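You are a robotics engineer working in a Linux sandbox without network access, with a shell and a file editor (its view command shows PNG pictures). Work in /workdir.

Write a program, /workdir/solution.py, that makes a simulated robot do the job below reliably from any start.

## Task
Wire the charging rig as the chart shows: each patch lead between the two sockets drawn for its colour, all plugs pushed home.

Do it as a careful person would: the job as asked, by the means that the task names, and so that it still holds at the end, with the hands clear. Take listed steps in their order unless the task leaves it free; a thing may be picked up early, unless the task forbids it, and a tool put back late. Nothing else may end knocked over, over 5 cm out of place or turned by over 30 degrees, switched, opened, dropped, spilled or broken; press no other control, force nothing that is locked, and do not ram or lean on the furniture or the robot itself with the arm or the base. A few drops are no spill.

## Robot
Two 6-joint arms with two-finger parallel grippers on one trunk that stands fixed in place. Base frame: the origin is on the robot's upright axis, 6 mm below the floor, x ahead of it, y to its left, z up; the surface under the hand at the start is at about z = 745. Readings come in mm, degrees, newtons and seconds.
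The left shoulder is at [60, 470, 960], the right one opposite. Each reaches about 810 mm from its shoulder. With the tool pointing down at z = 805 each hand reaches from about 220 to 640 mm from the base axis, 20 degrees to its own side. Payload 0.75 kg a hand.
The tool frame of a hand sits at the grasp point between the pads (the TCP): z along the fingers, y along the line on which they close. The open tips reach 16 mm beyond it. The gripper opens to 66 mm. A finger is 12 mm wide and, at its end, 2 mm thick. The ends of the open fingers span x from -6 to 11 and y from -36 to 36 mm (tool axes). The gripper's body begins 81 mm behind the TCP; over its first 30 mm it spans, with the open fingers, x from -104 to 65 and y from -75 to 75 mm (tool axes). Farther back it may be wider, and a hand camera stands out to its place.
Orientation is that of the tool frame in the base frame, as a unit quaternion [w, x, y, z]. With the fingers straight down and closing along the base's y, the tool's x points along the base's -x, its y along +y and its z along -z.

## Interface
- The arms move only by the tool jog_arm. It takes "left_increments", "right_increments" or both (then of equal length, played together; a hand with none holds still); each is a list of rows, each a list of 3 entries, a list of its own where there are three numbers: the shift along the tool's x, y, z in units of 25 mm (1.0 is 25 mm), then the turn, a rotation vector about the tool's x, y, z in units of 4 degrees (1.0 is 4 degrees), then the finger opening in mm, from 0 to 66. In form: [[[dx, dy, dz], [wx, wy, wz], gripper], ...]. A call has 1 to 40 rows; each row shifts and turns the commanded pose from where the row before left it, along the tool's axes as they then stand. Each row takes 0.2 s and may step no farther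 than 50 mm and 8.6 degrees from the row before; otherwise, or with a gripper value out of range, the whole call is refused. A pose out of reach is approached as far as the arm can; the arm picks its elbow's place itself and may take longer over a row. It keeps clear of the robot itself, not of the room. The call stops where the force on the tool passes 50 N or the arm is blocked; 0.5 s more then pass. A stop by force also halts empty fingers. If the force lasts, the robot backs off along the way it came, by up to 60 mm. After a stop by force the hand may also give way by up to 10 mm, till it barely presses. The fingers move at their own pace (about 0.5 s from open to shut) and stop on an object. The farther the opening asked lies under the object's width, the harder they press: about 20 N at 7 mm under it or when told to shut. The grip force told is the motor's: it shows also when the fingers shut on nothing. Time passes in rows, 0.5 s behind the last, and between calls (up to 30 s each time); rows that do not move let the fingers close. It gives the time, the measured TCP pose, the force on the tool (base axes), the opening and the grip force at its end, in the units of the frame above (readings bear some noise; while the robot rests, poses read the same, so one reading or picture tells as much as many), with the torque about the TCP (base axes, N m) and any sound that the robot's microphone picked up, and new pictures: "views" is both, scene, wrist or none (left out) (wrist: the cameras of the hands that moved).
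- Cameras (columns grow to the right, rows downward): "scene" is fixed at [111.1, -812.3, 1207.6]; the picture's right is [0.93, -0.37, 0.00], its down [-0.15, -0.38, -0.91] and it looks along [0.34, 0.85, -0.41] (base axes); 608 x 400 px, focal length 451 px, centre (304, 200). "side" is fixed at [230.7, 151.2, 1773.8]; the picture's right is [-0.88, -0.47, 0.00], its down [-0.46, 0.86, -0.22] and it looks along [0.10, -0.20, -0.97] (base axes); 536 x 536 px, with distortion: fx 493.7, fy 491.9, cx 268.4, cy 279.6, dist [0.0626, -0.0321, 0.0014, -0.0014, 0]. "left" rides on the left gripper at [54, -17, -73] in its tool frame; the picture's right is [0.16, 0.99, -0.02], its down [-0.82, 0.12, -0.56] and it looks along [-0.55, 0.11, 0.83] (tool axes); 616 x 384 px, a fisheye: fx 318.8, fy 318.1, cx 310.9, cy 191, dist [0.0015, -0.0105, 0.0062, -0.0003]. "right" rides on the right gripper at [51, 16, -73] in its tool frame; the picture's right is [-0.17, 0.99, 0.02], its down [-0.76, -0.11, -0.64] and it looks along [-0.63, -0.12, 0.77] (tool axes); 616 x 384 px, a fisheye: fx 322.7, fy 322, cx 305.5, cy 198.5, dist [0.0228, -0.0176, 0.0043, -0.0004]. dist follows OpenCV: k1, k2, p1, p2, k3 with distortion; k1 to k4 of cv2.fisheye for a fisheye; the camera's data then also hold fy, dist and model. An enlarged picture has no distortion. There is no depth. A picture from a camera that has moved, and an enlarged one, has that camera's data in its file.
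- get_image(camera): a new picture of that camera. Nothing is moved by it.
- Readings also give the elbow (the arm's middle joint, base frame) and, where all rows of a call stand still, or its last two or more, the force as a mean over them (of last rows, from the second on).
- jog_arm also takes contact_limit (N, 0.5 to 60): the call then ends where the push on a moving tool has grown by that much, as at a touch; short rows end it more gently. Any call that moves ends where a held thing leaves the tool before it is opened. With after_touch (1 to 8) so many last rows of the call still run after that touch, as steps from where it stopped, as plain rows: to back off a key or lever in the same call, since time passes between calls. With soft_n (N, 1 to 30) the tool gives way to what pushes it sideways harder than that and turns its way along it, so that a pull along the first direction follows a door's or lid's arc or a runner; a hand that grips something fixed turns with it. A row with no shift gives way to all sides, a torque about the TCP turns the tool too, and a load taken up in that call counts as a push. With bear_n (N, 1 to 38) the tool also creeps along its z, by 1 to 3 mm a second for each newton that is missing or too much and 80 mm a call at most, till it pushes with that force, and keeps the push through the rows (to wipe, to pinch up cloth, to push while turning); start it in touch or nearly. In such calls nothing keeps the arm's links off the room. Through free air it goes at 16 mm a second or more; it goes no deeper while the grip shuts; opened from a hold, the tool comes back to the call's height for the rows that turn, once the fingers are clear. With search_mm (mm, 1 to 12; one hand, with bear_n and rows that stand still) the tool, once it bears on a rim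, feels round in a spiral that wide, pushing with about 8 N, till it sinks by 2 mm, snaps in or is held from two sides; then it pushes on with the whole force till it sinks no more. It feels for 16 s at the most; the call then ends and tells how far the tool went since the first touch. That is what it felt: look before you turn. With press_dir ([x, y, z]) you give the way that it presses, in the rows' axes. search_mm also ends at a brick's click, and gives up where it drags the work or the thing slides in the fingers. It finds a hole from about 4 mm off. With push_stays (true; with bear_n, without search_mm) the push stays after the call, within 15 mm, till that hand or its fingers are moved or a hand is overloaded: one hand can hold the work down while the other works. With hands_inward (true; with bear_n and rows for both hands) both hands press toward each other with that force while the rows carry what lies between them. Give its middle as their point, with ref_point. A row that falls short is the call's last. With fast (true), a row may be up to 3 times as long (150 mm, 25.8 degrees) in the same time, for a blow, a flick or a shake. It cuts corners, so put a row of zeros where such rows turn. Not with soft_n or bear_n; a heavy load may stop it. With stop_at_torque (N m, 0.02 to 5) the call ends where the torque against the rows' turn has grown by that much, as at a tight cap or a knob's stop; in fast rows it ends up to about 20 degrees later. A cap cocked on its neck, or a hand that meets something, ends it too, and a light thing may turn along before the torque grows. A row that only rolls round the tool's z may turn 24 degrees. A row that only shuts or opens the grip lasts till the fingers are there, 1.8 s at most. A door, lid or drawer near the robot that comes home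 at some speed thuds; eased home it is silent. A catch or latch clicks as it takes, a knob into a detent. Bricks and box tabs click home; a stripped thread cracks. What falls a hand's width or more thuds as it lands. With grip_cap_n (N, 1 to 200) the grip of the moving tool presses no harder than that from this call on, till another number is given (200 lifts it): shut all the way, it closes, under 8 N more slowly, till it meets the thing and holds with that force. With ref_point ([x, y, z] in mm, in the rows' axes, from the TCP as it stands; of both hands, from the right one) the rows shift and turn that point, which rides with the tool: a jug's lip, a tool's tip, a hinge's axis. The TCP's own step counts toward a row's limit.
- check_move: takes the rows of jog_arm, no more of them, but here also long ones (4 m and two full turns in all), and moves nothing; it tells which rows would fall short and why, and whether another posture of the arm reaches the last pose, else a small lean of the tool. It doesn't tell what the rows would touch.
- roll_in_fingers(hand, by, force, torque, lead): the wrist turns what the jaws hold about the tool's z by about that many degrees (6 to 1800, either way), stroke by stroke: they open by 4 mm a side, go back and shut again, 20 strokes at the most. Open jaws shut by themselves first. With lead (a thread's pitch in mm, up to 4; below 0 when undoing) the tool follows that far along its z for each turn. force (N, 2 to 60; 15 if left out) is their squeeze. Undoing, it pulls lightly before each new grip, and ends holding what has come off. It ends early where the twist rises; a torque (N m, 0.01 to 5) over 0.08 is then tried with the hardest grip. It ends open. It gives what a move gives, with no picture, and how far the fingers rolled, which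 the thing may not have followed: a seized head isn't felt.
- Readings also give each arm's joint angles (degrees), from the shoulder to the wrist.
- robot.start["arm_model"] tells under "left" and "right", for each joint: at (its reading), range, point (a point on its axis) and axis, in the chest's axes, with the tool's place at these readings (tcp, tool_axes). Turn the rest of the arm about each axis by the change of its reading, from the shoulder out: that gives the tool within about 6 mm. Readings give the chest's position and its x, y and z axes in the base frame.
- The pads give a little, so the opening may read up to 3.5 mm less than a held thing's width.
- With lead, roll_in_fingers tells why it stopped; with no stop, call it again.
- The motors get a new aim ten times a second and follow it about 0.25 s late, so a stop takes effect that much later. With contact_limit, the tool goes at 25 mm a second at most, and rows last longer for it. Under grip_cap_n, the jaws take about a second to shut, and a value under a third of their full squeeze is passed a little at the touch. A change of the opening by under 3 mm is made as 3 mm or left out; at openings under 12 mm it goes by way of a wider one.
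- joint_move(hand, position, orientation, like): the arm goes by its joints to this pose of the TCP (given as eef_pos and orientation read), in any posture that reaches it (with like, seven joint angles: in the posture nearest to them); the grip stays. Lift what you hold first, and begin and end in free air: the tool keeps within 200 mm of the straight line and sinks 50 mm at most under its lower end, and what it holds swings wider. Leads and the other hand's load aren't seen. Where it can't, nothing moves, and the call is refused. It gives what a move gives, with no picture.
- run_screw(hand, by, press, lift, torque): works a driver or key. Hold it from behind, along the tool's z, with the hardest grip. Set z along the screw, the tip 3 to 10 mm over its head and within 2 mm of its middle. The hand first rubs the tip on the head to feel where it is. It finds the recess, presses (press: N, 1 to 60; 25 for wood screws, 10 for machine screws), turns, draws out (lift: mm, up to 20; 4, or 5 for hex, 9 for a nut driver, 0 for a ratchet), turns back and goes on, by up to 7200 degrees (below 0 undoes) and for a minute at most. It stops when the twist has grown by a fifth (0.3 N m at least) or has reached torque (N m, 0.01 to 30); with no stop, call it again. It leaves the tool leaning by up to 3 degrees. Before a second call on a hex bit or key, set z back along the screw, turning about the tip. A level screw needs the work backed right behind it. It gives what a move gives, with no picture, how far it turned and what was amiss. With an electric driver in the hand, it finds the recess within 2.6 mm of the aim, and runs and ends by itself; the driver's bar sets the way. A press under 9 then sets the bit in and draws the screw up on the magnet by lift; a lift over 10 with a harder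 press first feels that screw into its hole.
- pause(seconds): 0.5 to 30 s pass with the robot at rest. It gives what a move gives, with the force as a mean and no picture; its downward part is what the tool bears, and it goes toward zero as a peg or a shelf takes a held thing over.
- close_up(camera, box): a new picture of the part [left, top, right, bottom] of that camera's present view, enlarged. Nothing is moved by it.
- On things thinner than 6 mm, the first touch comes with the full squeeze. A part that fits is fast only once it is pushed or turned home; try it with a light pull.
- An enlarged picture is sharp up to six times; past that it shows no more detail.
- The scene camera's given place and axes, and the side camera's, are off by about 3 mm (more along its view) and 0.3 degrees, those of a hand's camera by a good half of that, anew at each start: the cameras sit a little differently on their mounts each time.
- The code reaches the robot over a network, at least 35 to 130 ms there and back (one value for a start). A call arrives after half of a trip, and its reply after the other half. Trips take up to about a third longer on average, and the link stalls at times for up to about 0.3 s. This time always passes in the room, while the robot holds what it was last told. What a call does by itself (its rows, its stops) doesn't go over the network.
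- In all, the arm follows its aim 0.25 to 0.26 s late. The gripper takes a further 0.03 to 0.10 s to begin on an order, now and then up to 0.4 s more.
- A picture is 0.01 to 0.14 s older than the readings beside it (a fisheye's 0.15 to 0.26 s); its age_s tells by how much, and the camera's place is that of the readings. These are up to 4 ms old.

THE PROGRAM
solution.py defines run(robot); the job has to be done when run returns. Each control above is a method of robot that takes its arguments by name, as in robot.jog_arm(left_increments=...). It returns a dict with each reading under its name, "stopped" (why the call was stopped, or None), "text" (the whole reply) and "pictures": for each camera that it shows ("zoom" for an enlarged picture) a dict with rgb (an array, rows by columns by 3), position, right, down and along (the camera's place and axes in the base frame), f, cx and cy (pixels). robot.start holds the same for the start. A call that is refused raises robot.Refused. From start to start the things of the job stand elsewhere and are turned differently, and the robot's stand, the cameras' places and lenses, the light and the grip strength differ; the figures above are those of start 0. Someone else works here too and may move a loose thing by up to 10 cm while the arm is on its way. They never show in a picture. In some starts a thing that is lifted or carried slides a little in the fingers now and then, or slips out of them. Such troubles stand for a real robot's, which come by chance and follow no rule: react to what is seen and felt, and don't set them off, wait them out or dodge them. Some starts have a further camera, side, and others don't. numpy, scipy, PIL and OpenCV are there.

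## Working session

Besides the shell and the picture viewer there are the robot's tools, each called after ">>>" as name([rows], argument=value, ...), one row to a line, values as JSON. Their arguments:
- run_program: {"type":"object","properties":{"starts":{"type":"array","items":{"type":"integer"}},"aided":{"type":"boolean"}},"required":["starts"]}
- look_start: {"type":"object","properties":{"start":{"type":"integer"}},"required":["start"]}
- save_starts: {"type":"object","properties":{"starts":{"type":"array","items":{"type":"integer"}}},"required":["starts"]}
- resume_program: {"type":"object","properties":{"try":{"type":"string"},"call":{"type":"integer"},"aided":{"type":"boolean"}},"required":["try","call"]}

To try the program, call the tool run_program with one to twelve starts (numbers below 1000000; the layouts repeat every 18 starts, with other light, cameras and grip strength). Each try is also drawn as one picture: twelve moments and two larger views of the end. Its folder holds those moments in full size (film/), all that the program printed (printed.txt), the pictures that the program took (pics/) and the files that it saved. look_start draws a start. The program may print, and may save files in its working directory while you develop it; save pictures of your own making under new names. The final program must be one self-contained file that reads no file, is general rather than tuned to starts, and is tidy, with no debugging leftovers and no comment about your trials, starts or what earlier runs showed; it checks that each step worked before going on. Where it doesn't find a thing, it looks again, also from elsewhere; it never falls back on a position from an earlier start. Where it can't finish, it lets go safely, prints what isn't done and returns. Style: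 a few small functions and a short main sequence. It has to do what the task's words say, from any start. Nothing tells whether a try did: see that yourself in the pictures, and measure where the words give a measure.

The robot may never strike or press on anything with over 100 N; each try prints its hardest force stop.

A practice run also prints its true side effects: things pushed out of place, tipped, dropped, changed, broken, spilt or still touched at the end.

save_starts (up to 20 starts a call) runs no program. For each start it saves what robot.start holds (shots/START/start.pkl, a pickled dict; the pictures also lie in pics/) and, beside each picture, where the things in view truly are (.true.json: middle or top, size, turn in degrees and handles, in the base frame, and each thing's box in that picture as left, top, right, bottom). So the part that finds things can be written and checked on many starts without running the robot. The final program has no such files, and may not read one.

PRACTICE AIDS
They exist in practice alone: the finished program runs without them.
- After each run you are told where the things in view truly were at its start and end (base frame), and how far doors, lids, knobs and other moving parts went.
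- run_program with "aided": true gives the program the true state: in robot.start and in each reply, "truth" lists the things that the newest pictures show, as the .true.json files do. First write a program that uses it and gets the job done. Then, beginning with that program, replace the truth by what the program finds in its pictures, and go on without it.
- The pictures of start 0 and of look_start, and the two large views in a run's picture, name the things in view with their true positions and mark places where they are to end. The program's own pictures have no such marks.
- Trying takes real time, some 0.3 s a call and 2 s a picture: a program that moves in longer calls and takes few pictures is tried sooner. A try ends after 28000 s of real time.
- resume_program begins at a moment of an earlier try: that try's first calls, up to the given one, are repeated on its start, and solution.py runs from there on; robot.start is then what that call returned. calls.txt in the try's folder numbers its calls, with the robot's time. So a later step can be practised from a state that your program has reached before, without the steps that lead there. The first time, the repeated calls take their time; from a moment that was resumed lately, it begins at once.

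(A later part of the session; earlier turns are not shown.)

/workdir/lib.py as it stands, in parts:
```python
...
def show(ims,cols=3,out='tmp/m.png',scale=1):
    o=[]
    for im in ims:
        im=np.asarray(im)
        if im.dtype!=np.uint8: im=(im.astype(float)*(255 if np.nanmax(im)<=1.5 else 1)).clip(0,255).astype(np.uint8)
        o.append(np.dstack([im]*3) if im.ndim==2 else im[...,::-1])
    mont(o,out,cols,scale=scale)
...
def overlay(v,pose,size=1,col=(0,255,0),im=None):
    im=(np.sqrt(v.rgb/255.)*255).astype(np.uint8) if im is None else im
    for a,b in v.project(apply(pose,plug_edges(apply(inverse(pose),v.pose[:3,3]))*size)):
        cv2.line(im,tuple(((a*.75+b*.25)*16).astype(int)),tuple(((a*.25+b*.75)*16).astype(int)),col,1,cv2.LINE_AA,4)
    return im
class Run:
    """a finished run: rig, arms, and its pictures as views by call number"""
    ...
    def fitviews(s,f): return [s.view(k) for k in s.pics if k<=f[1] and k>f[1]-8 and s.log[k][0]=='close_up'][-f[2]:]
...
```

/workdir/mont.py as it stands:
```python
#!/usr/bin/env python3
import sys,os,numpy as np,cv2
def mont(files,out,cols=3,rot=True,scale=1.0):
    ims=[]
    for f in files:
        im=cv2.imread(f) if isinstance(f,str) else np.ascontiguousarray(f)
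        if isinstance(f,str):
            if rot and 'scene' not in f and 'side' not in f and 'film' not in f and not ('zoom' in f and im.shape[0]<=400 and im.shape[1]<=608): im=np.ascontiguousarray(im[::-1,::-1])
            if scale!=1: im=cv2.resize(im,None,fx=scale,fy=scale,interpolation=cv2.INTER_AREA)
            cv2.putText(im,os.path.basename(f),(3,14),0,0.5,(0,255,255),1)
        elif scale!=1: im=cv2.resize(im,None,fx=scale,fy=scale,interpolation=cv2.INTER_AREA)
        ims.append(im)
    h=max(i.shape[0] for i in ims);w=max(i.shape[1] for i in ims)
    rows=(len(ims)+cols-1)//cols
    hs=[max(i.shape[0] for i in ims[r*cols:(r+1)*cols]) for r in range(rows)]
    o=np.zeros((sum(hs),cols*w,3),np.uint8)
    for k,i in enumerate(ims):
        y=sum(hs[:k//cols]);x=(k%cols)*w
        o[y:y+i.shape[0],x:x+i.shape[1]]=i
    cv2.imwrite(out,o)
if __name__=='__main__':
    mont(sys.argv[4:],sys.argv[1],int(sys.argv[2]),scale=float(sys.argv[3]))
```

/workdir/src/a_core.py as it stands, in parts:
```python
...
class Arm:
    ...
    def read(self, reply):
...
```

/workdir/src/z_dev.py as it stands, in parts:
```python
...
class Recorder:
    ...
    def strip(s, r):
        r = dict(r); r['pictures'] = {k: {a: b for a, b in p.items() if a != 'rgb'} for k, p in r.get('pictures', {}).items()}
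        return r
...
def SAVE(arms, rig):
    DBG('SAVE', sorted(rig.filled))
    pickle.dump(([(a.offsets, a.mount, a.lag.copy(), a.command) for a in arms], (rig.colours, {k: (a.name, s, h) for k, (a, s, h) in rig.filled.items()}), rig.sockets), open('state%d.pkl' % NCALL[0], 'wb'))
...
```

>>> run_program(starts=[0,1,4,7])

```text
start 0: the program ran to its end; ended at 1401 s after 732 calls; force stops 0; side effects: none; picture: runs/023_start0/film.png
truly, at the start (base frame, mm): red patch lead middle [380.0, 96.0, 749.0]; red patch plug middle [471.0, 149.0, 752.0], turned -73.0 degrees; red patch plug middle [480.0, 95.0, 752.0], turned -74.0 degrees; yellow patch lead middle [392.0, 309.0, 748.0]; yellow patch plug middle [497.0, 294.0, 752.0], turned -112.0 degrees; yellow patch plug middle [478.0, 246.0, 752.0], turned -112.0 degrees; purple patch lead middle [338.0, -138.0, 748.0]; purple patch plug middle [439.0, -121.0, 752.0], turned -95.0 degrees; purple patch plug middle [434.0, -173.0, 752.0], turned -95.0 degrees; black patch lead middle [360.0, 9.0, 749.0]; black patch plug middle [458.0, -29.0, 752.0], turned -124.0 degrees; black patch plug middle [430.0, -74.0, 752.0], turned -127.0 degrees; blue patch lead middle [280.0, -362.0, 749.0]; blue patch plug middle [378.0, -331.0, 752.0], turned -87.0 degrees; blue patch plug middle [379.0, -383.0, 752.0], turned -89.0 degrees; green patch lead middle [296.0, -291.0, 748.0]
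truly, at the end (base frame, mm): red patch lead middle [415.0, 184.0, 776.0]; red patch plug middle [516.0, 231.0, 790.0], turned -93.0 degrees; red patch plug middle [506.0, 119.0, 790.0], turned -94.0 degrees; yellow patch lead middle [498.0, 133.0, 792.0]; yellow patch plug middle [514.0, 189.0, 790.0], turned -95.0 degrees; yellow patch plug middle [499.0, -11.0, 790.0], turned -96.0 degrees; purple patch lead middle [411.0, -111.0, 763.0]; purple patch plug middle [495.0, -59.0, 790.0], turned -97.0 degrees; purple patch plug middle [487.0, -171.0, 790.0], turned -94.0 degrees; black patch lead middle [390.0, 115.0, 760.0]; black patch plug middle [486.0, 65.0, 752.0], turned -122.0 degrees; black patch plug middle [462.0, 57.0, 752.0], turned -96.0 degrees; blue patch lead middle [385.0, -263.0, 772.0]; blue patch plug middle [484.0, -215.0, 790.0], turned -94.0 degrees; blue patch plug middle [474.0, -326.0, 790.0], turned -94.0 degrees; green patch lead middle [443.0, -324.0, 798.0]
rounds 25 unsure {0, 1, 2, 3, 4, 5, 6, 7, 8, 9, 10, 11}

start 1: the program ran to its end; ended at 1055 s after 595 calls; force stops 0; side effects: none; picture: runs/023_start1/film.png
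truly, at the start (base frame, mm): red patch lead middle [348.0, 339.0, 745.0]; red patch plug middle [445.0, 314.0, 748.0], turned -121.0 degrees; red patch plug middle [419.0, 268.0, 748.0], turned -119.0 degrees; yellow patch lead middle [437.0, 454.0, 745.0]; yellow patch plug middle [533.0, 501.0, 748.0], turned -82.0 degrees; yellow patch plug middle [540.0, 449.0, 748.0], turned -82.0 degrees; purple patch lead middle [362.0, 62.0, 745.0]; purple patch plug middle [458.0, 93.0, 748.0], turned -87.0 degrees; purple patch plug middle [461.0, 41.0, 748.0], turned -87.0 degrees; black patch lead middle [387.0, 278.0, 746.0]; black patch plug middle [489.0, 252.0, 748.0], turned -120.0 degrees; black patch plug middle [463.0, 206.0, 748.0], turned -120.0 degrees; blue patch lead middle [355.0, -144.0, 745.0]; blue patch plug middle [444.0, -191.0, 748.0], turned -133.0 degrees; blue patch plug middle [408.0, -229.0, 748.0], turned -133.0 degrees; green patch lead middle [335.0, -54.0, 745.0]
truly, at the end (base frame, mm): red patch lead middle [425.0, 357.0, 764.0]; red patch plug middle [521.0, 410.0, 784.0], turned -94.0 degrees; red patch plug middle [515.0, 296.0, 784.0], turned -94.0 degrees; yellow patch lead middle [425.0, 266.0, 757.0]; yellow patch plug middle [505.0, 167.0, 784.0], turned 86.0 degrees; yellow patch plug middle [514.0, 404.0, 748.0], turned 149.0 degrees; purple patch lead middle [406.0, 71.0, 765.0]; purple patch plug middle [502.0, 122.0, 784.0], turned -94.0 degrees; purple patch plug middle [495.0, 8.0, 784.0], turned -94.0 degrees; black patch lead middle [451.0, 196.0, 780.0]; black patch plug middle [510.0, 244.0, 784.0], turned -94.0 degrees; black patch plug middle [496.0, 49.0, 784.0], turned -95.0 degrees; blue patch lead middle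 [459.0, -127.0, 782.0]; blue patch plug middle [492.0, -34.0, 784.0], turned -93.0 degrees; blue patch plug middle [484.0, -149.0, 784.0], turned -93.0 degrees; green patch lead middle [392.0, -128.0, 770.0]
rounds 25 unsure {0, 1, 2, 3, 4, 5, 6, 7, 8, 9, 10, 11}

start 4: the program ran to its end; ended at 1634 s after 847 calls; force stops 4, the hardest at 51 N; side effects: none; picture: runs/023_start4/film.png
truly, at the start (base frame, mm): red patch lead middle [303.0, 146.0, 746.0]; red patch plug middle [379.0, 215.0, 750.0], turned -62.0 degrees; red patch plug middle [403.0, 169.0, 750.0], turned -62.0 degrees; yellow patch lead middle [301.0, 296.0, 744.0]; yellow patch plug middle [404.0, 320.0, 750.0], turned -91.0 degrees; yellow patch plug middle [403.0, 268.0, 750.0], turned -91.0 degrees; purple patch lead middle [428.0, -48.0, 747.0]; purple patch plug middle [531.0, -45.0, 750.0], turned -103.0 degrees; purple patch plug middle [519.0, -96.0, 750.0], turned -103.0 degrees; black patch lead middle [362.0, 50.0, 747.0]; black patch plug middle [460.0, 93.0, 750.0], turned -81.0 degrees; black patch plug middle [469.0, 41.0, 750.0], turned -81.0 degrees; blue patch lead middle [423.0, -275.0, 747.0]; blue patch plug middle [524.0, -291.0, 750.0], turned -114.0 degrees; blue patch plug middle [503.0, -338.0, 750.0], turned -114.0 degrees; green patch lead middle [369.0, -214.0, 748.0]
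truly, at the end (base frame, mm): red patch lead middle [465.0, 245.0, 768.0]; red patch plug middle [556.0, 319.0, 789.0], turned -91.0 degrees; red patch plug middle [553.0, 206.0, 789.0], turned -91.0 degrees; yellow patch lead middle [453.0, 151.0, 759.0]; yellow patch plug middle [544.0, 279.0, 750.0], turned -46.0 degrees; yellow patch plug middle [550.0, 76.0, 789.0], turned -92.0 degrees; purple patch lead middle [453.0, -26.0, 770.0]; purple patch plug middle [549.0, 27.0, 789.0], turned -91.0 degrees; purple patch plug middle [547.0, -84.0, 789.0], turned -91.0 degrees; black patch lead middle [452.0, 58.0, 769.0]; black patch plug middle [551.0, 149.0, 789.0], turned -91.0 degrees; black patch plug middle [547.0, -39.0, 789.0], turned -92.0 degrees; blue patch lead middle [453.0, -188.0, 780.0]; blue patch plug middle [540.0, -240.0, 789.0], turned -74.0 degrees; blue patch plug middle [545.0, -129.0, 789.0], turned -91.0 degrees; green patch lead middle [510.0, -239.0, 796.0]
rounds 25 unsure {0, 1, 2, 3, 4, 5, 6, 7, 8, 9, 10, 11}

start 7: the program ran to its end; ended at 960 s after 550 calls; force stops 0; side effects: none; picture: runs/023_start7/film.png
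truly, at the start (base frame, mm): red patch lead middle [366.0, 309.0, 744.0]; red patch plug middle [456.0, 354.0, 747.0], turned -78.0 degrees; red patch plug middle [466.0, 303.0, 747.0], turned -78.0 degrees; yellow patch lead middle [263.0, 371.0, 742.0]; yellow patch plug middle [328.0, 452.0, 747.0], turned -54.0 degrees; yellow patch plug middle [359.0, 410.0, 747.0], turned -54.0 degrees; purple patch lead middle [356.0, 42.0, 744.0]; purple patch plug middle [420.0, 118.0, 747.0], turned -55.0 degrees; purple patch plug middle [450.0, 75.0, 747.0], turned -55.0 degrees; black patch lead middle [272.0, 197.0, 742.0]; black patch plug middle [374.0, 176.0, 747.0], turned -116.0 degrees; black patch plug middle [351.0, 129.0, 747.0], turned -116.0 degrees; blue patch lead middle [399.0, -170.0, 744.0]; blue patch plug middle [483.0, -116.0, 747.0], turned -72.0 degrees; blue patch plug middle [499.0, -165.0, 747.0], turned -72.0 degrees; green patch lead middle [408.0, -81.0, 744.0]
truly, at the end (base frame, mm): red patch lead middle [423.0, 386.0, 763.0]; red patch plug middle [513.0, 446.0, 782.0], turned -88.0 degrees; red patch plug middle [517.0, 332.0, 782.0], turned -88.0 degrees; yellow patch lead middle [424.0, 301.0, 764.0]; yellow patch plug middle [514.0, 406.0, 782.0], turned -87.0 degrees; yellow patch plug middle [522.0, 203.0, 782.0], turned -88.0 degrees; purple patch lead middle [434.0, 97.0, 763.0]; purple patch plug middle [523.0, 158.0, 783.0], turned -88.0 degrees; purple patch plug middle [528.0, 43.0, 782.0], turned -88.0 degrees; black patch lead middle [429.0, 179.0, 761.0]; black patch plug middle [519.0, 280.0, 782.0], turned -87.0 degrees; black patch plug middle [526.0, 84.0, 782.0], turned -88.0 degrees; blue patch lead middle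 [439.0, -59.0, 764.0]; blue patch plug middle [530.0, 2.0, 782.0], turned -87.0 degrees; blue patch plug middle [534.0, -113.0, 782.0], turned -88.0 degrees; green patch lead middle [441.0, -101.0, 765.0]
rounds 18 unsure set()
```

```bash
cd /workdir; cat > rep.py <<'EOF'
"""rep.py RUN: one line per round"""
import sys,glob,re
for d in sorted(glob.glob('/workdir/runs/%s*'%sys.argv[1])):
    L=open(d+'/dbg.txt').read().split('\n'); print('==',d.split('/')[-1],open(d+'/printed.txt').read().strip()[-150:]); rounds=[]
    for l in L:
        if ' SAVE ' in l: rounds.append([])
        if rounds: rounds[-1].append(l)
    if not rounds: print('\n'.join(x[:200] for x in L[-8:]))
    for r in rounds:
        g=lambda w:[l for l in r if re.match(r'\[\d+\] '+w,l)]
        nums=lambda l:[float(x) for x in re.findall(r'-?\d+\.?\d*',l.split(' ',2)[2])]
        job=g('JOB'); o=r[0].split()[0]
        if job: w=job[0].split(); n=nums(job[0]); o+=' %s>%s %s%s (%d,%d,%d) t%d'%(w[2],w[3],w[4][0],'' if w[5]=='True' else ' RELAY',n[1],n[2],n[6],n[7])
        o+=' m'+'/'.join('%d'%(100*nums(l)[6]) for l in g('(fit1|fit2|hand)'))
        if g('probe'): o+=' probes%d'%len(g('probe'))
        if g('push'): o+=' F%s%s'%(g('push')[-1].split()[2],'' if 'snap' in g('push')[-1] else ' NOSNAP')
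        if g('home'): o+=' home '+' '.join('%.1f/%d'%(nums(l)[0],100*nums(l)[6]) for l in g('home'))
        ex=g('(TROUBLE|STOP|Traceback|NOTE)')
        for l in ex: o+=' | '+l[:110]
        odd=ex or 'NOSNAP' in o or 'RELAY' in o or len(g('probe'))>1 or (job and len(g('home'))>1) or not job
        if len(sys.argv)>2 or odd: print(o)
        if g('Traceback'): print('\n'.join(r[-9:]))
EOF
python rep.py 023 all
```

```text
== 023_start0 rounds 25 unsure {0, 1, 2, 3, 4, 5, 6, 7, 8, 9, 10, 11}
[93] purple>7 r (-54,-105,-1) t26 m40/35/32 probes1 F18 home -0.6/44
[125] yellow>1 l (-25,362,-18) t18 m42/43/43 probes1 F22 home -0.2/51
[157] green>9 r (-101,-170,21) t18 m37/35/33 probes1 F22 home 0.1/46
[189] yellow>4 l (-47,315,37) t26 m48/38/39 probes1 F18 home -0.7/61
[220] red>0 l (-40,222,21) t26 m45/47 | [237] TROUBLE something lies under the fingers
[240] blue>8 r (-98,-265,0) t18 m42/40/35 probes1 F18 home -0.8/46
[272] green>11 r (-41,-252,-16) t18 m41/40/30 probes1 F22 home -0.2/46
[304] purple>5 r (-52,-52,2) t26 m40/37/36 probes1 F18 home -1.4/53
[338] red>2 l (-25,163,17) t26 m44/46 | [356] TROUBLE the fingers did not close on the plug alone
[359] red>0 l (-42,222,20) t26 m46/42/38 probes1 F22 home -1.7/39
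[392] red>2 l (-16,161,-8) t26 m44/47/39 probes1 F37 NOSNAP home -4.3/47 -3.9/46 -4.1/45
[477] blue>10 r (-91,-314,-59) t26 m34/36 | [496] TROUBLE the fingers did not close on the plug alone
[499] m | [505] TROUBLE no hand can take the plug where it lies
[505] m32 | [515] TROUBLE no hand can take the plug where it lies
[515] m | [521] TROUBLE no hand can take the plug where it lies
[521] m | [527] TROUBLE no hand can take the plug where it lies
[527] black>6 r (-72,-13,-59) t18 m39/37/31 probes1 | [555] TROUBLE the plug has slipped out of the fingers
[559] blue>10 r (-85,-310,-58) t26 m32/31/31 probes1 F37 NOSNAP home -2.8/42 -2.8/45 -3.1/43
[644] black>3 r (-42,-46,-42) t32 m41/44 | [661] TROUBLE something lies under the fingers
[664] m37 | [674] TROUBLE no hand can take the plug where it lies
[674] m | [680] TROUBLE no hand can take the plug where it lies
[680] m | [689] TROUBLE there is no black plug where one was spotted
[689] m | [695] TROUBLE no hand can take the plug where it lies
[695] m | [701] TROUBLE no hand can take the plug where it lies
[701] black>3 r (-49,-39,-43) t32 m43/42/14 | [720] TROUBLE the plug does not sit right in the fingers
[724] m | [730] TROUBLE no hand can take the plug where it lies
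== 023_start1 rounds 25 unsure {0, 1, 2, 3, 4, 5, 6, 7, 8, 9, 10, 11}
[99] blue>10 r (-72,-349,-39) t26 m36/37/32 probes1 F22 home -0.1/50
[132] m | [132] TROUBLE the right hand cannot reach there
[132] purple>7 l (-36,-67,7) t26 m38/40/47 probes1 F25 home -0.4/50
[164] purple>5 l (-42,-14,16) t26 m40/42/38 probes1 F22 home -0.5/44
[195] m | [195] TROUBLE the right hand cannot reach there
[195] blue>8 r (-39,-309,-52) t40 m36/28/31/35 probes2 F22 home -0.4/53
[235] black>6 l (-45,92,-25) t18 m40/30/40/40 probes2 F22 home -1.5/49
[274] m | [274] TROUBLE the right hand cannot reach there
[274] black>3 l (-24,142,20) t26 m51/46/42 probes1 F22 home -1.2/44
[305] green>11 r (-57,-187,4) t26 m35/38/27 probes1 F25 home -0.4/42
[338] m | [338] TROUBLE the right hand cannot reach there
[338] green>9 r (-60,-126,49) t26 m36/37/28/30 probes2 F22 home -0.2/46
[375] red>0 l (-71,197,-26) t18 m43/40/47 probes1 F25 home -1.7/51
[407] m | [407] TROUBLE the right hand cannot reach there
[407] yellow>4 l RELAY (4,396,11) t27 m50/47 | [424] TROUBLE the fingers did not close on the plug alone
[427] yellow>4 l RELAY (4,396,12) t25 m51/51/45
[451] m | [451] TROUBLE the right hand cannot reach there
[451] yellow>4 l (-66,41,-54) t26 m47/37/54/52 probes2 F18 home -1.5/52
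[491] red>2 l (-92,95,-70) t22 m43/32/42 probes1 F37 NOSNAP home -1.9/51 -0.9/51
[542] m | [542] TROUBLE the right hand cannot reach there
[542] yellow>1 l RELAY (-11,305,62) t27 m35/28 | [554] TROUBLE the hand cannot get at the plug
[557] m | [563] TROUBLE no hand can take the plug where it lies
[563] m | [563] TROUBLE the right hand cannot reach there
[563] yellow>1 l RELAY (-199,431,27) t5 m14/10 | [575] TROUBLE the plug does not show clearly
[578] yellow>1 l RELAY (-116,399,-154) t-5 m16/14 | [590] TROUBLE the plug does not show clearly
[593] m | [593] TROUBLE the right hand cannot reach there
== 023_start4 rounds 25 unsure {0, 1, 2, 3, 4, 5, 6, 7, 8, 9, 10, 11}
[91] purple>7 r (-28,-113,-11) t26 m35/36/26 probes1 F18 home -0.8/50
[122] green>9 r (-92,-170,20) t22 m35/27/30 probes1 F37 NOSNAP home -2.0/44 -1.1/44
[172] red>2 l (-151,157,29) t26 m44/43/28 probes1 F18 home -0.5/46
[203] purple>5 r (-17,-62,-11) t40 m36/40/27 probes1 F18 home -0.8/50
[233] red>0 l (-179,226,86) t26 m41/41/28 probes1 F22 home -0.4/46
[266] green>11 r (-58,-237,-16) t26 m37/36/30 probes1 F18 home -1.1/45
[296] blue>8 r (-39,-359,-22) t26 m39/35/28 probes1 F22 home -0.6/45
[327] blue>10 r (-18,-299,-39) t40 m34/39 | [339] TROUBLE the hand cannot get at the plug
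[342] black>3 l (-91,78,10) t26 m47/34/28 probes1 F18 home -1.1/48
[373] black>6 r RELAY (-179,-405,179) t-5 m26/13 | [385] TROUBLE the plug does not show clearly
[388] black>6 r RELAY (-251,-405,-180) t35 m27/20 | [405] TROUBLE the fingers did not close on the plug alone
[408] black>6 l (-79,21,-27) t32 m43/43/20 probes1 F18 home -1.2/48
[439] blue>10 r (-17,-300,-39) t40 m34/38/23 probes1 F37 NOSNAP home -4.1/42 -4.0/41 -4.3/41 | [486] STOP stopped in row 15 (right hand): the force on the tool passed its limit at 51 N (the readings are fr | [487] STOP stopped in row 5 (right hand): the force on the tool passed its limit at 51 N (the readings are fro | [488] STOP stopped in row 4 (right hand): the force on the tool passed its limit at 50 N (the readings are fro | [519] STOP stopped in row 6 (right hand): the force on the tool passed its limit at 51 N (the readings are fro
[522] yellow>4 l (-152,250,0) t18 m35/34/27/26/27 probes3 F18 home -1.4/49
[568] yellow>1 l (-156,301,86) t26 m40/33/27/30/24 probes3 F37 NOSNAP home 1.1/10
[618] yellow>1 l (-131,428,-146) t22 m14/12 | [630] TROUBLE the plug does not show clearly
[633] m | [642] TROUBLE there is no yellow plug where one was spotted
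[642] yellow>1 l RELAY (-17,253,44) t25 m42/45/28
[665] yellow>1 l (-127,425,-136) t26 m17/13 | [677] TROUBLE the plug does not show clearly
[680] m | [689] TROUBLE there is no yellow plug where one was spotted
[689] yellow>1 l (-213,410,-159) t26 m12/7 | [701] TROUBLE the plug does not show clearly
[704] yellow>1 l (-65,260,46) t26 m40/42/30/28 probes2 F37 NOSNAP home 1.5/15
[747] yellow>1 l RELAY (-17,267,46) t25 m46/45/23
[770] yellow>1 l (-207,421,133) t26 m25/13 | [782] TROUBLE the plug does not show clearly
[785] yellow>1 l (-127,425,-135) t26 m17/13 | [797] TROUBLE the plug does not show clearly
[800] yellow>1 l (-73,267,45) t26 m42/41/30/28 probes2 F37 NOSNAP home 2.7/10
== 023_start7 rounds 18 unsure set()
[97] purple>7 l (-79,-60,32) t26 m37/37/36 probes1 F37 NOSNAP home -2.3/55 -0.5/53
[143] m | [143] TROUBLE the right hand cannot reach there
[143] green>9 r (-44,-159,20) t26 m42/35/25/22/20 probes3 F18 home -0.4/57
[189] red>2 l (-52,163,9) t22 m52/51/33 probes1 F18 home -0.9/52
[221] m | [221] TROUBLE the right hand cannot reach there
[221] red>0 l (-59,214,0) t18 m54/53/31 probes1 F25 home -0.1/51
[253] black>3 l (-151,33,-28) t18 m43/47/28 probes1 F18 home -1.2/46
[285] m | [285] TROUBLE the right hand cannot reach there
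[285] blue>8 r (-51,-255,15) t26 m41/41/27/26 probes2 F18 home 0.1/55
[322] blue>10 r (-39,-303,-40) t26 m42/40/27 probes1 F18 home -0.7/47
[353] m | [353] TROUBLE the right hand cannot reach there
[353] green>11 r (-25,-208,12) t26 m44/43/27 probes1 F18 home -0.9/47
[384] black>6 l (-175,-16,-78) t22 m45/42/27 probes1 F18 home -0.9/51
[416] m | [416] TROUBLE the right hand cannot reach there
[416] yellow>4 l (-157,277,34) t22 m48/45/35/31 probes2 F18 home -0.6/52
[456] yellow>1 l (-186,304,98) t22 m45/38/34 probes1 F18 home -1.8/55
[489] m | [489] TROUBLE the right hand cannot reach there
[489] purple>5 l (-106,-12,48) t26 m37/28/36 probes1 F18 home -0.8/43
[522] m home -0.1/50 -1.8/56 -0.6/51 -0.8/46 -1.0/53 -0.9/44 -0.4/51 -0.7/52 -0.8/52 -0.8/55 -0.6/47 -0.7/48
```

```bash
cd /workdir && cat > seg.sh <<'EOF'
#!/bin/bash
# seg.sh RUN from to
awk -v a=$2 -v b=$3 '{n=substr($1,2,length($1)-2)+0} n>=a&&n<=b' /workdir/runs/$1/dbg.txt | grep -v " spot \| SAVE " | tr -s ' ' | cut -c1-130
EOF
chmod +x seg.sh; ./seg.sh 023_start0 405 432; ./seg.sh 023_start4 136 172;  ./seg.sh 023_start4 452 472; ./seg.sh 023_start4 585 608; python - <<'EOF'
from lib import *
ims=[]
for n,lo,hi in (('023_start0',410,432),('023_start0',575,600),('023_start4',455,480),('023_start4',590,619)):
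    R=Run(n)
    for f in [f for f in R.fits if lo<=f[1]<=hi][-2:]:
        for v in R.fitviews(f):
            im=np.ascontiguousarray(overlay(v,f[3],f[4])[::-1,::-1]); cv2.putText(im,'%s %d'%f[:2],(5,25),0,.8,(255,255,0),2); ims.append(cv2.resize(im,(460,460),interpolation=cv2.INTER_AREA))
show(ims,4)
EOF
```

```text
[407] down [ 0.2 -1.1 -0.9 0.3 -0.1 -0.1] [-7.8 7.5 3.1] 0 22
[408] gap 11.30 1.01
[411] hand [ 1. 1.2 -0.4 -0.6 -0.7 -0.9] 0.39 11.30
[414] aimed [-21.2 -0.5 -0.1 0.1 0.1 0.1] [-5.6 5.1 1.8] 10
[415] probe [-11.3 0.2 -1.1 -0.1 0.4 -0.1] [-11.5 9.5 1.7]
[416] push 14 [-5.7 0.8 -0.9 -0.2 -0.5 -0.4] [-9.7 0.8 -2.8] 11.30 
[417] push 18 [-2.6 0.5 -1.1 -0.4 0. -0.1] [-16.4 0.2 -0.2] 11.30 
[418] push 22 [-1.7 0.4 -1.4 -0.2 0.4 -0.2] [-27.7 5.4 2.4] 11.30 
[419] push 25 [-1.5 0.2 -1.7 -0.3 0.3 -0. ] [-31.2 5.8 2.8] 11.30 
[420] push 28 [-0.5 0.3 -1.8 -0.5 0.2 -0.4] [-33.3 3.3 2.4] 11.30 
[421] push 31 [-0.4 0. -1.8 -0.2 0.5 0. ] [-38.1 6.3 2.7] 11.30 
[422] push 34 [-0.5 -0.2 -2. -0.2 0.3 -0.1] [-39.4 4.9 2.5] 11.30 
[423] push 37 [ 0.8 -0. -1.4 -0. 0.2 -0.3] [-38.1 3.1 -0.3] 11.30 
[428] home [-4.3 0.4 -0.3 2.6 -0.1 1.6] 0.47
[138] down [-0.5 -0.5 0.2 -0.2 -0.1 -0. ] [-3.2 -2.9 3.6] 5 3
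[139] gap 11.30 1.02
[142] hand [ 0.8 0.1 -2.9 1.9 3. 0.8] 0.30 11.20
[147] aimed [-18.9 1.2 0.1 0.2 -0.2 0.2] [ 7.5 4.9 -3.3] 10
[148] probe [-11.4 -0.6 -2.8 -0.1 0.5 -0.2] [-8.8 -5.6 0.3]
[149] push 14 [-5.2 -1.6 -2.5 -0.2 -0.4 0.5] [ 9.4 14. -7.1] 11.20 
[150] push 18 [-0. -1.2 -2.5 -0.4 -0.5 0.4] [ 2.4 12.9 -7.2] 11.20 snap
[155] home [-2. -0.3 0.1 -2.5 -0.9 0.1] 0.44
[160] push 14 [ 0.7 -0.7 0.3 -0.1 -0.2 0.3] [-0.4 10.3 -1.8] 11.20 
[161] push 18 [ 0.9 -0.9 0.3 -0.4 0.1 0.1] [-6.2 10. 0.5] 11.20 
[162] push 22 [ 1. -1. 0.3 -0.3 -0.1 0. ] [-9.3 11.1 0.1] 11.20 
[163] push 25 [ 1.1 -1.2 0.2 0. 0. 0.1] [-11.1 12.4 0.1] 11.20 
[164] push 28 [ 1. -1.3 0.2 0. -0.1 0.1] [-14.9 12.1 0.8] 11.20 
[165] push 31 [ 1.2 -1.4 0.1 -0.3 0.1 0. ] [-14.4 12.4 0. ] 11.20 
[166] push 34 [ 1.5 -1.3 0.1 -0.5 0. -0.2] [-19.5 11.4 1.9] 11.20 
[167] push 37 [ 1.8 -1.3 -0.1 -0.8 -0.2 0.1] [-20.1 12.3 1.1] 11.20 
[172] home [-1.1 -0.3 -0.5 -1.6 -0.3 -0.2] 0.44
[454] down [-1. 2.1 0.5 0.3 -0. 0.2] [-6.4 -3.4 4.1] 0 22
[455] gap 11.20 1.02
[458] hand [ 0.8 0.1 -1.5 -0. 3. -1.1] 0.23 11.20
[462] aimed [-19.6 -0.2 0.3 0.1 -0. -0.1] [ 4.2 3.1 -2.4] -1.13
[463] probe [-10.7 -0.5 -2.6 -0.4 0.7 0. ] [-10. -4. 2.7]
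[464] push 14 [-6.9 -1.1 -1.2 -0.4 -0.3 0.4] [ 5.5 9.9 -7.7] 11.20 
[465] push 18 [-4.2 -1.1 -1. 0.1 0. -0.2] [-2.1 8.8 -4.5] 11.20 
[466] push 22 [-2.5 -0.8 -1.2 -0.1 0.2 -0.2] [-13.4 8.1 0. ] 11.20 
[467] push 25 [-2.1 -0.7 -1.5 0.2 0.3 -0.5] [-20.8 7.4 2. ] 11.20 
[468] push 28 [-2. -0.7 -1.3 0.1 0.1 -0.3] [-21.5 7.6 0.1] 11.20 
[469] push 31 [-2.1 -1. -1.5 -0. 0.3 -0.1] [-22.2 8.2 0.4] 11.20 
[470] push 34 [-1.7 -1.1 -1.4 0.2 0.2 -0.2] [-25.8 8.6 0.4] 11.20 
[471] push 37 [-1. -1. -1.4 -0.1 0.5 -0.1] [-27.9 9.3 0.8] 11.20 
[587] hand [ 1.1 1.3 -0.7 -0.7 2. 1.1] 0.27 11.00
[592] aimed [-20.1 -0.3 -0.4 -0.2 0.1 0.3] [-5.5 3.5 1.1] 10
[593] probe [-15.4 -2.7 -4.3 0.1 1.5 0.3] [-19.6 5.7 5. ]
[595] hand [ 0.8 0.8 -1.5 -0.7 1.5 0.6] 0.30 11.00
[598] aimed [-20.1 -0.4 0.4 -0.4 0.2 0.4] [-5.8 2.4 1.9] 10
[599] probe [-14.4 -2.2 -2.2 -0.2 0.8 0.1] [-16.2 4.7 4.2]
[601] hand [ 0.8 -0.6 -1.2 -0.5 1.6 -0. ] 0.24 11.00
[604] aimed [-21.6 0.6 1.5 -0.1 0.1 0.5] [-5.6 2.9 1.8] 10
[605] probe [-13.3 -1.2 -0.4 -0.1 0.7 0.7] [-18.2 4.6 6. ]
[606] push 14 [-13.4 -0.8 -0.7 -0. 0.2 -0.4] [-17.4 1.5 2. ] 11.00 
[607] push 18 [-13.3 -0.7 -1.1 0. 0.1 -0.1] [-22.4 1.6 3.1] 11.00 
[608] push 22 [-13.2 -0.7 -1.8 -0.2 0.2 -0.3] [-24. 1.4 2.5] 11.00 
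```

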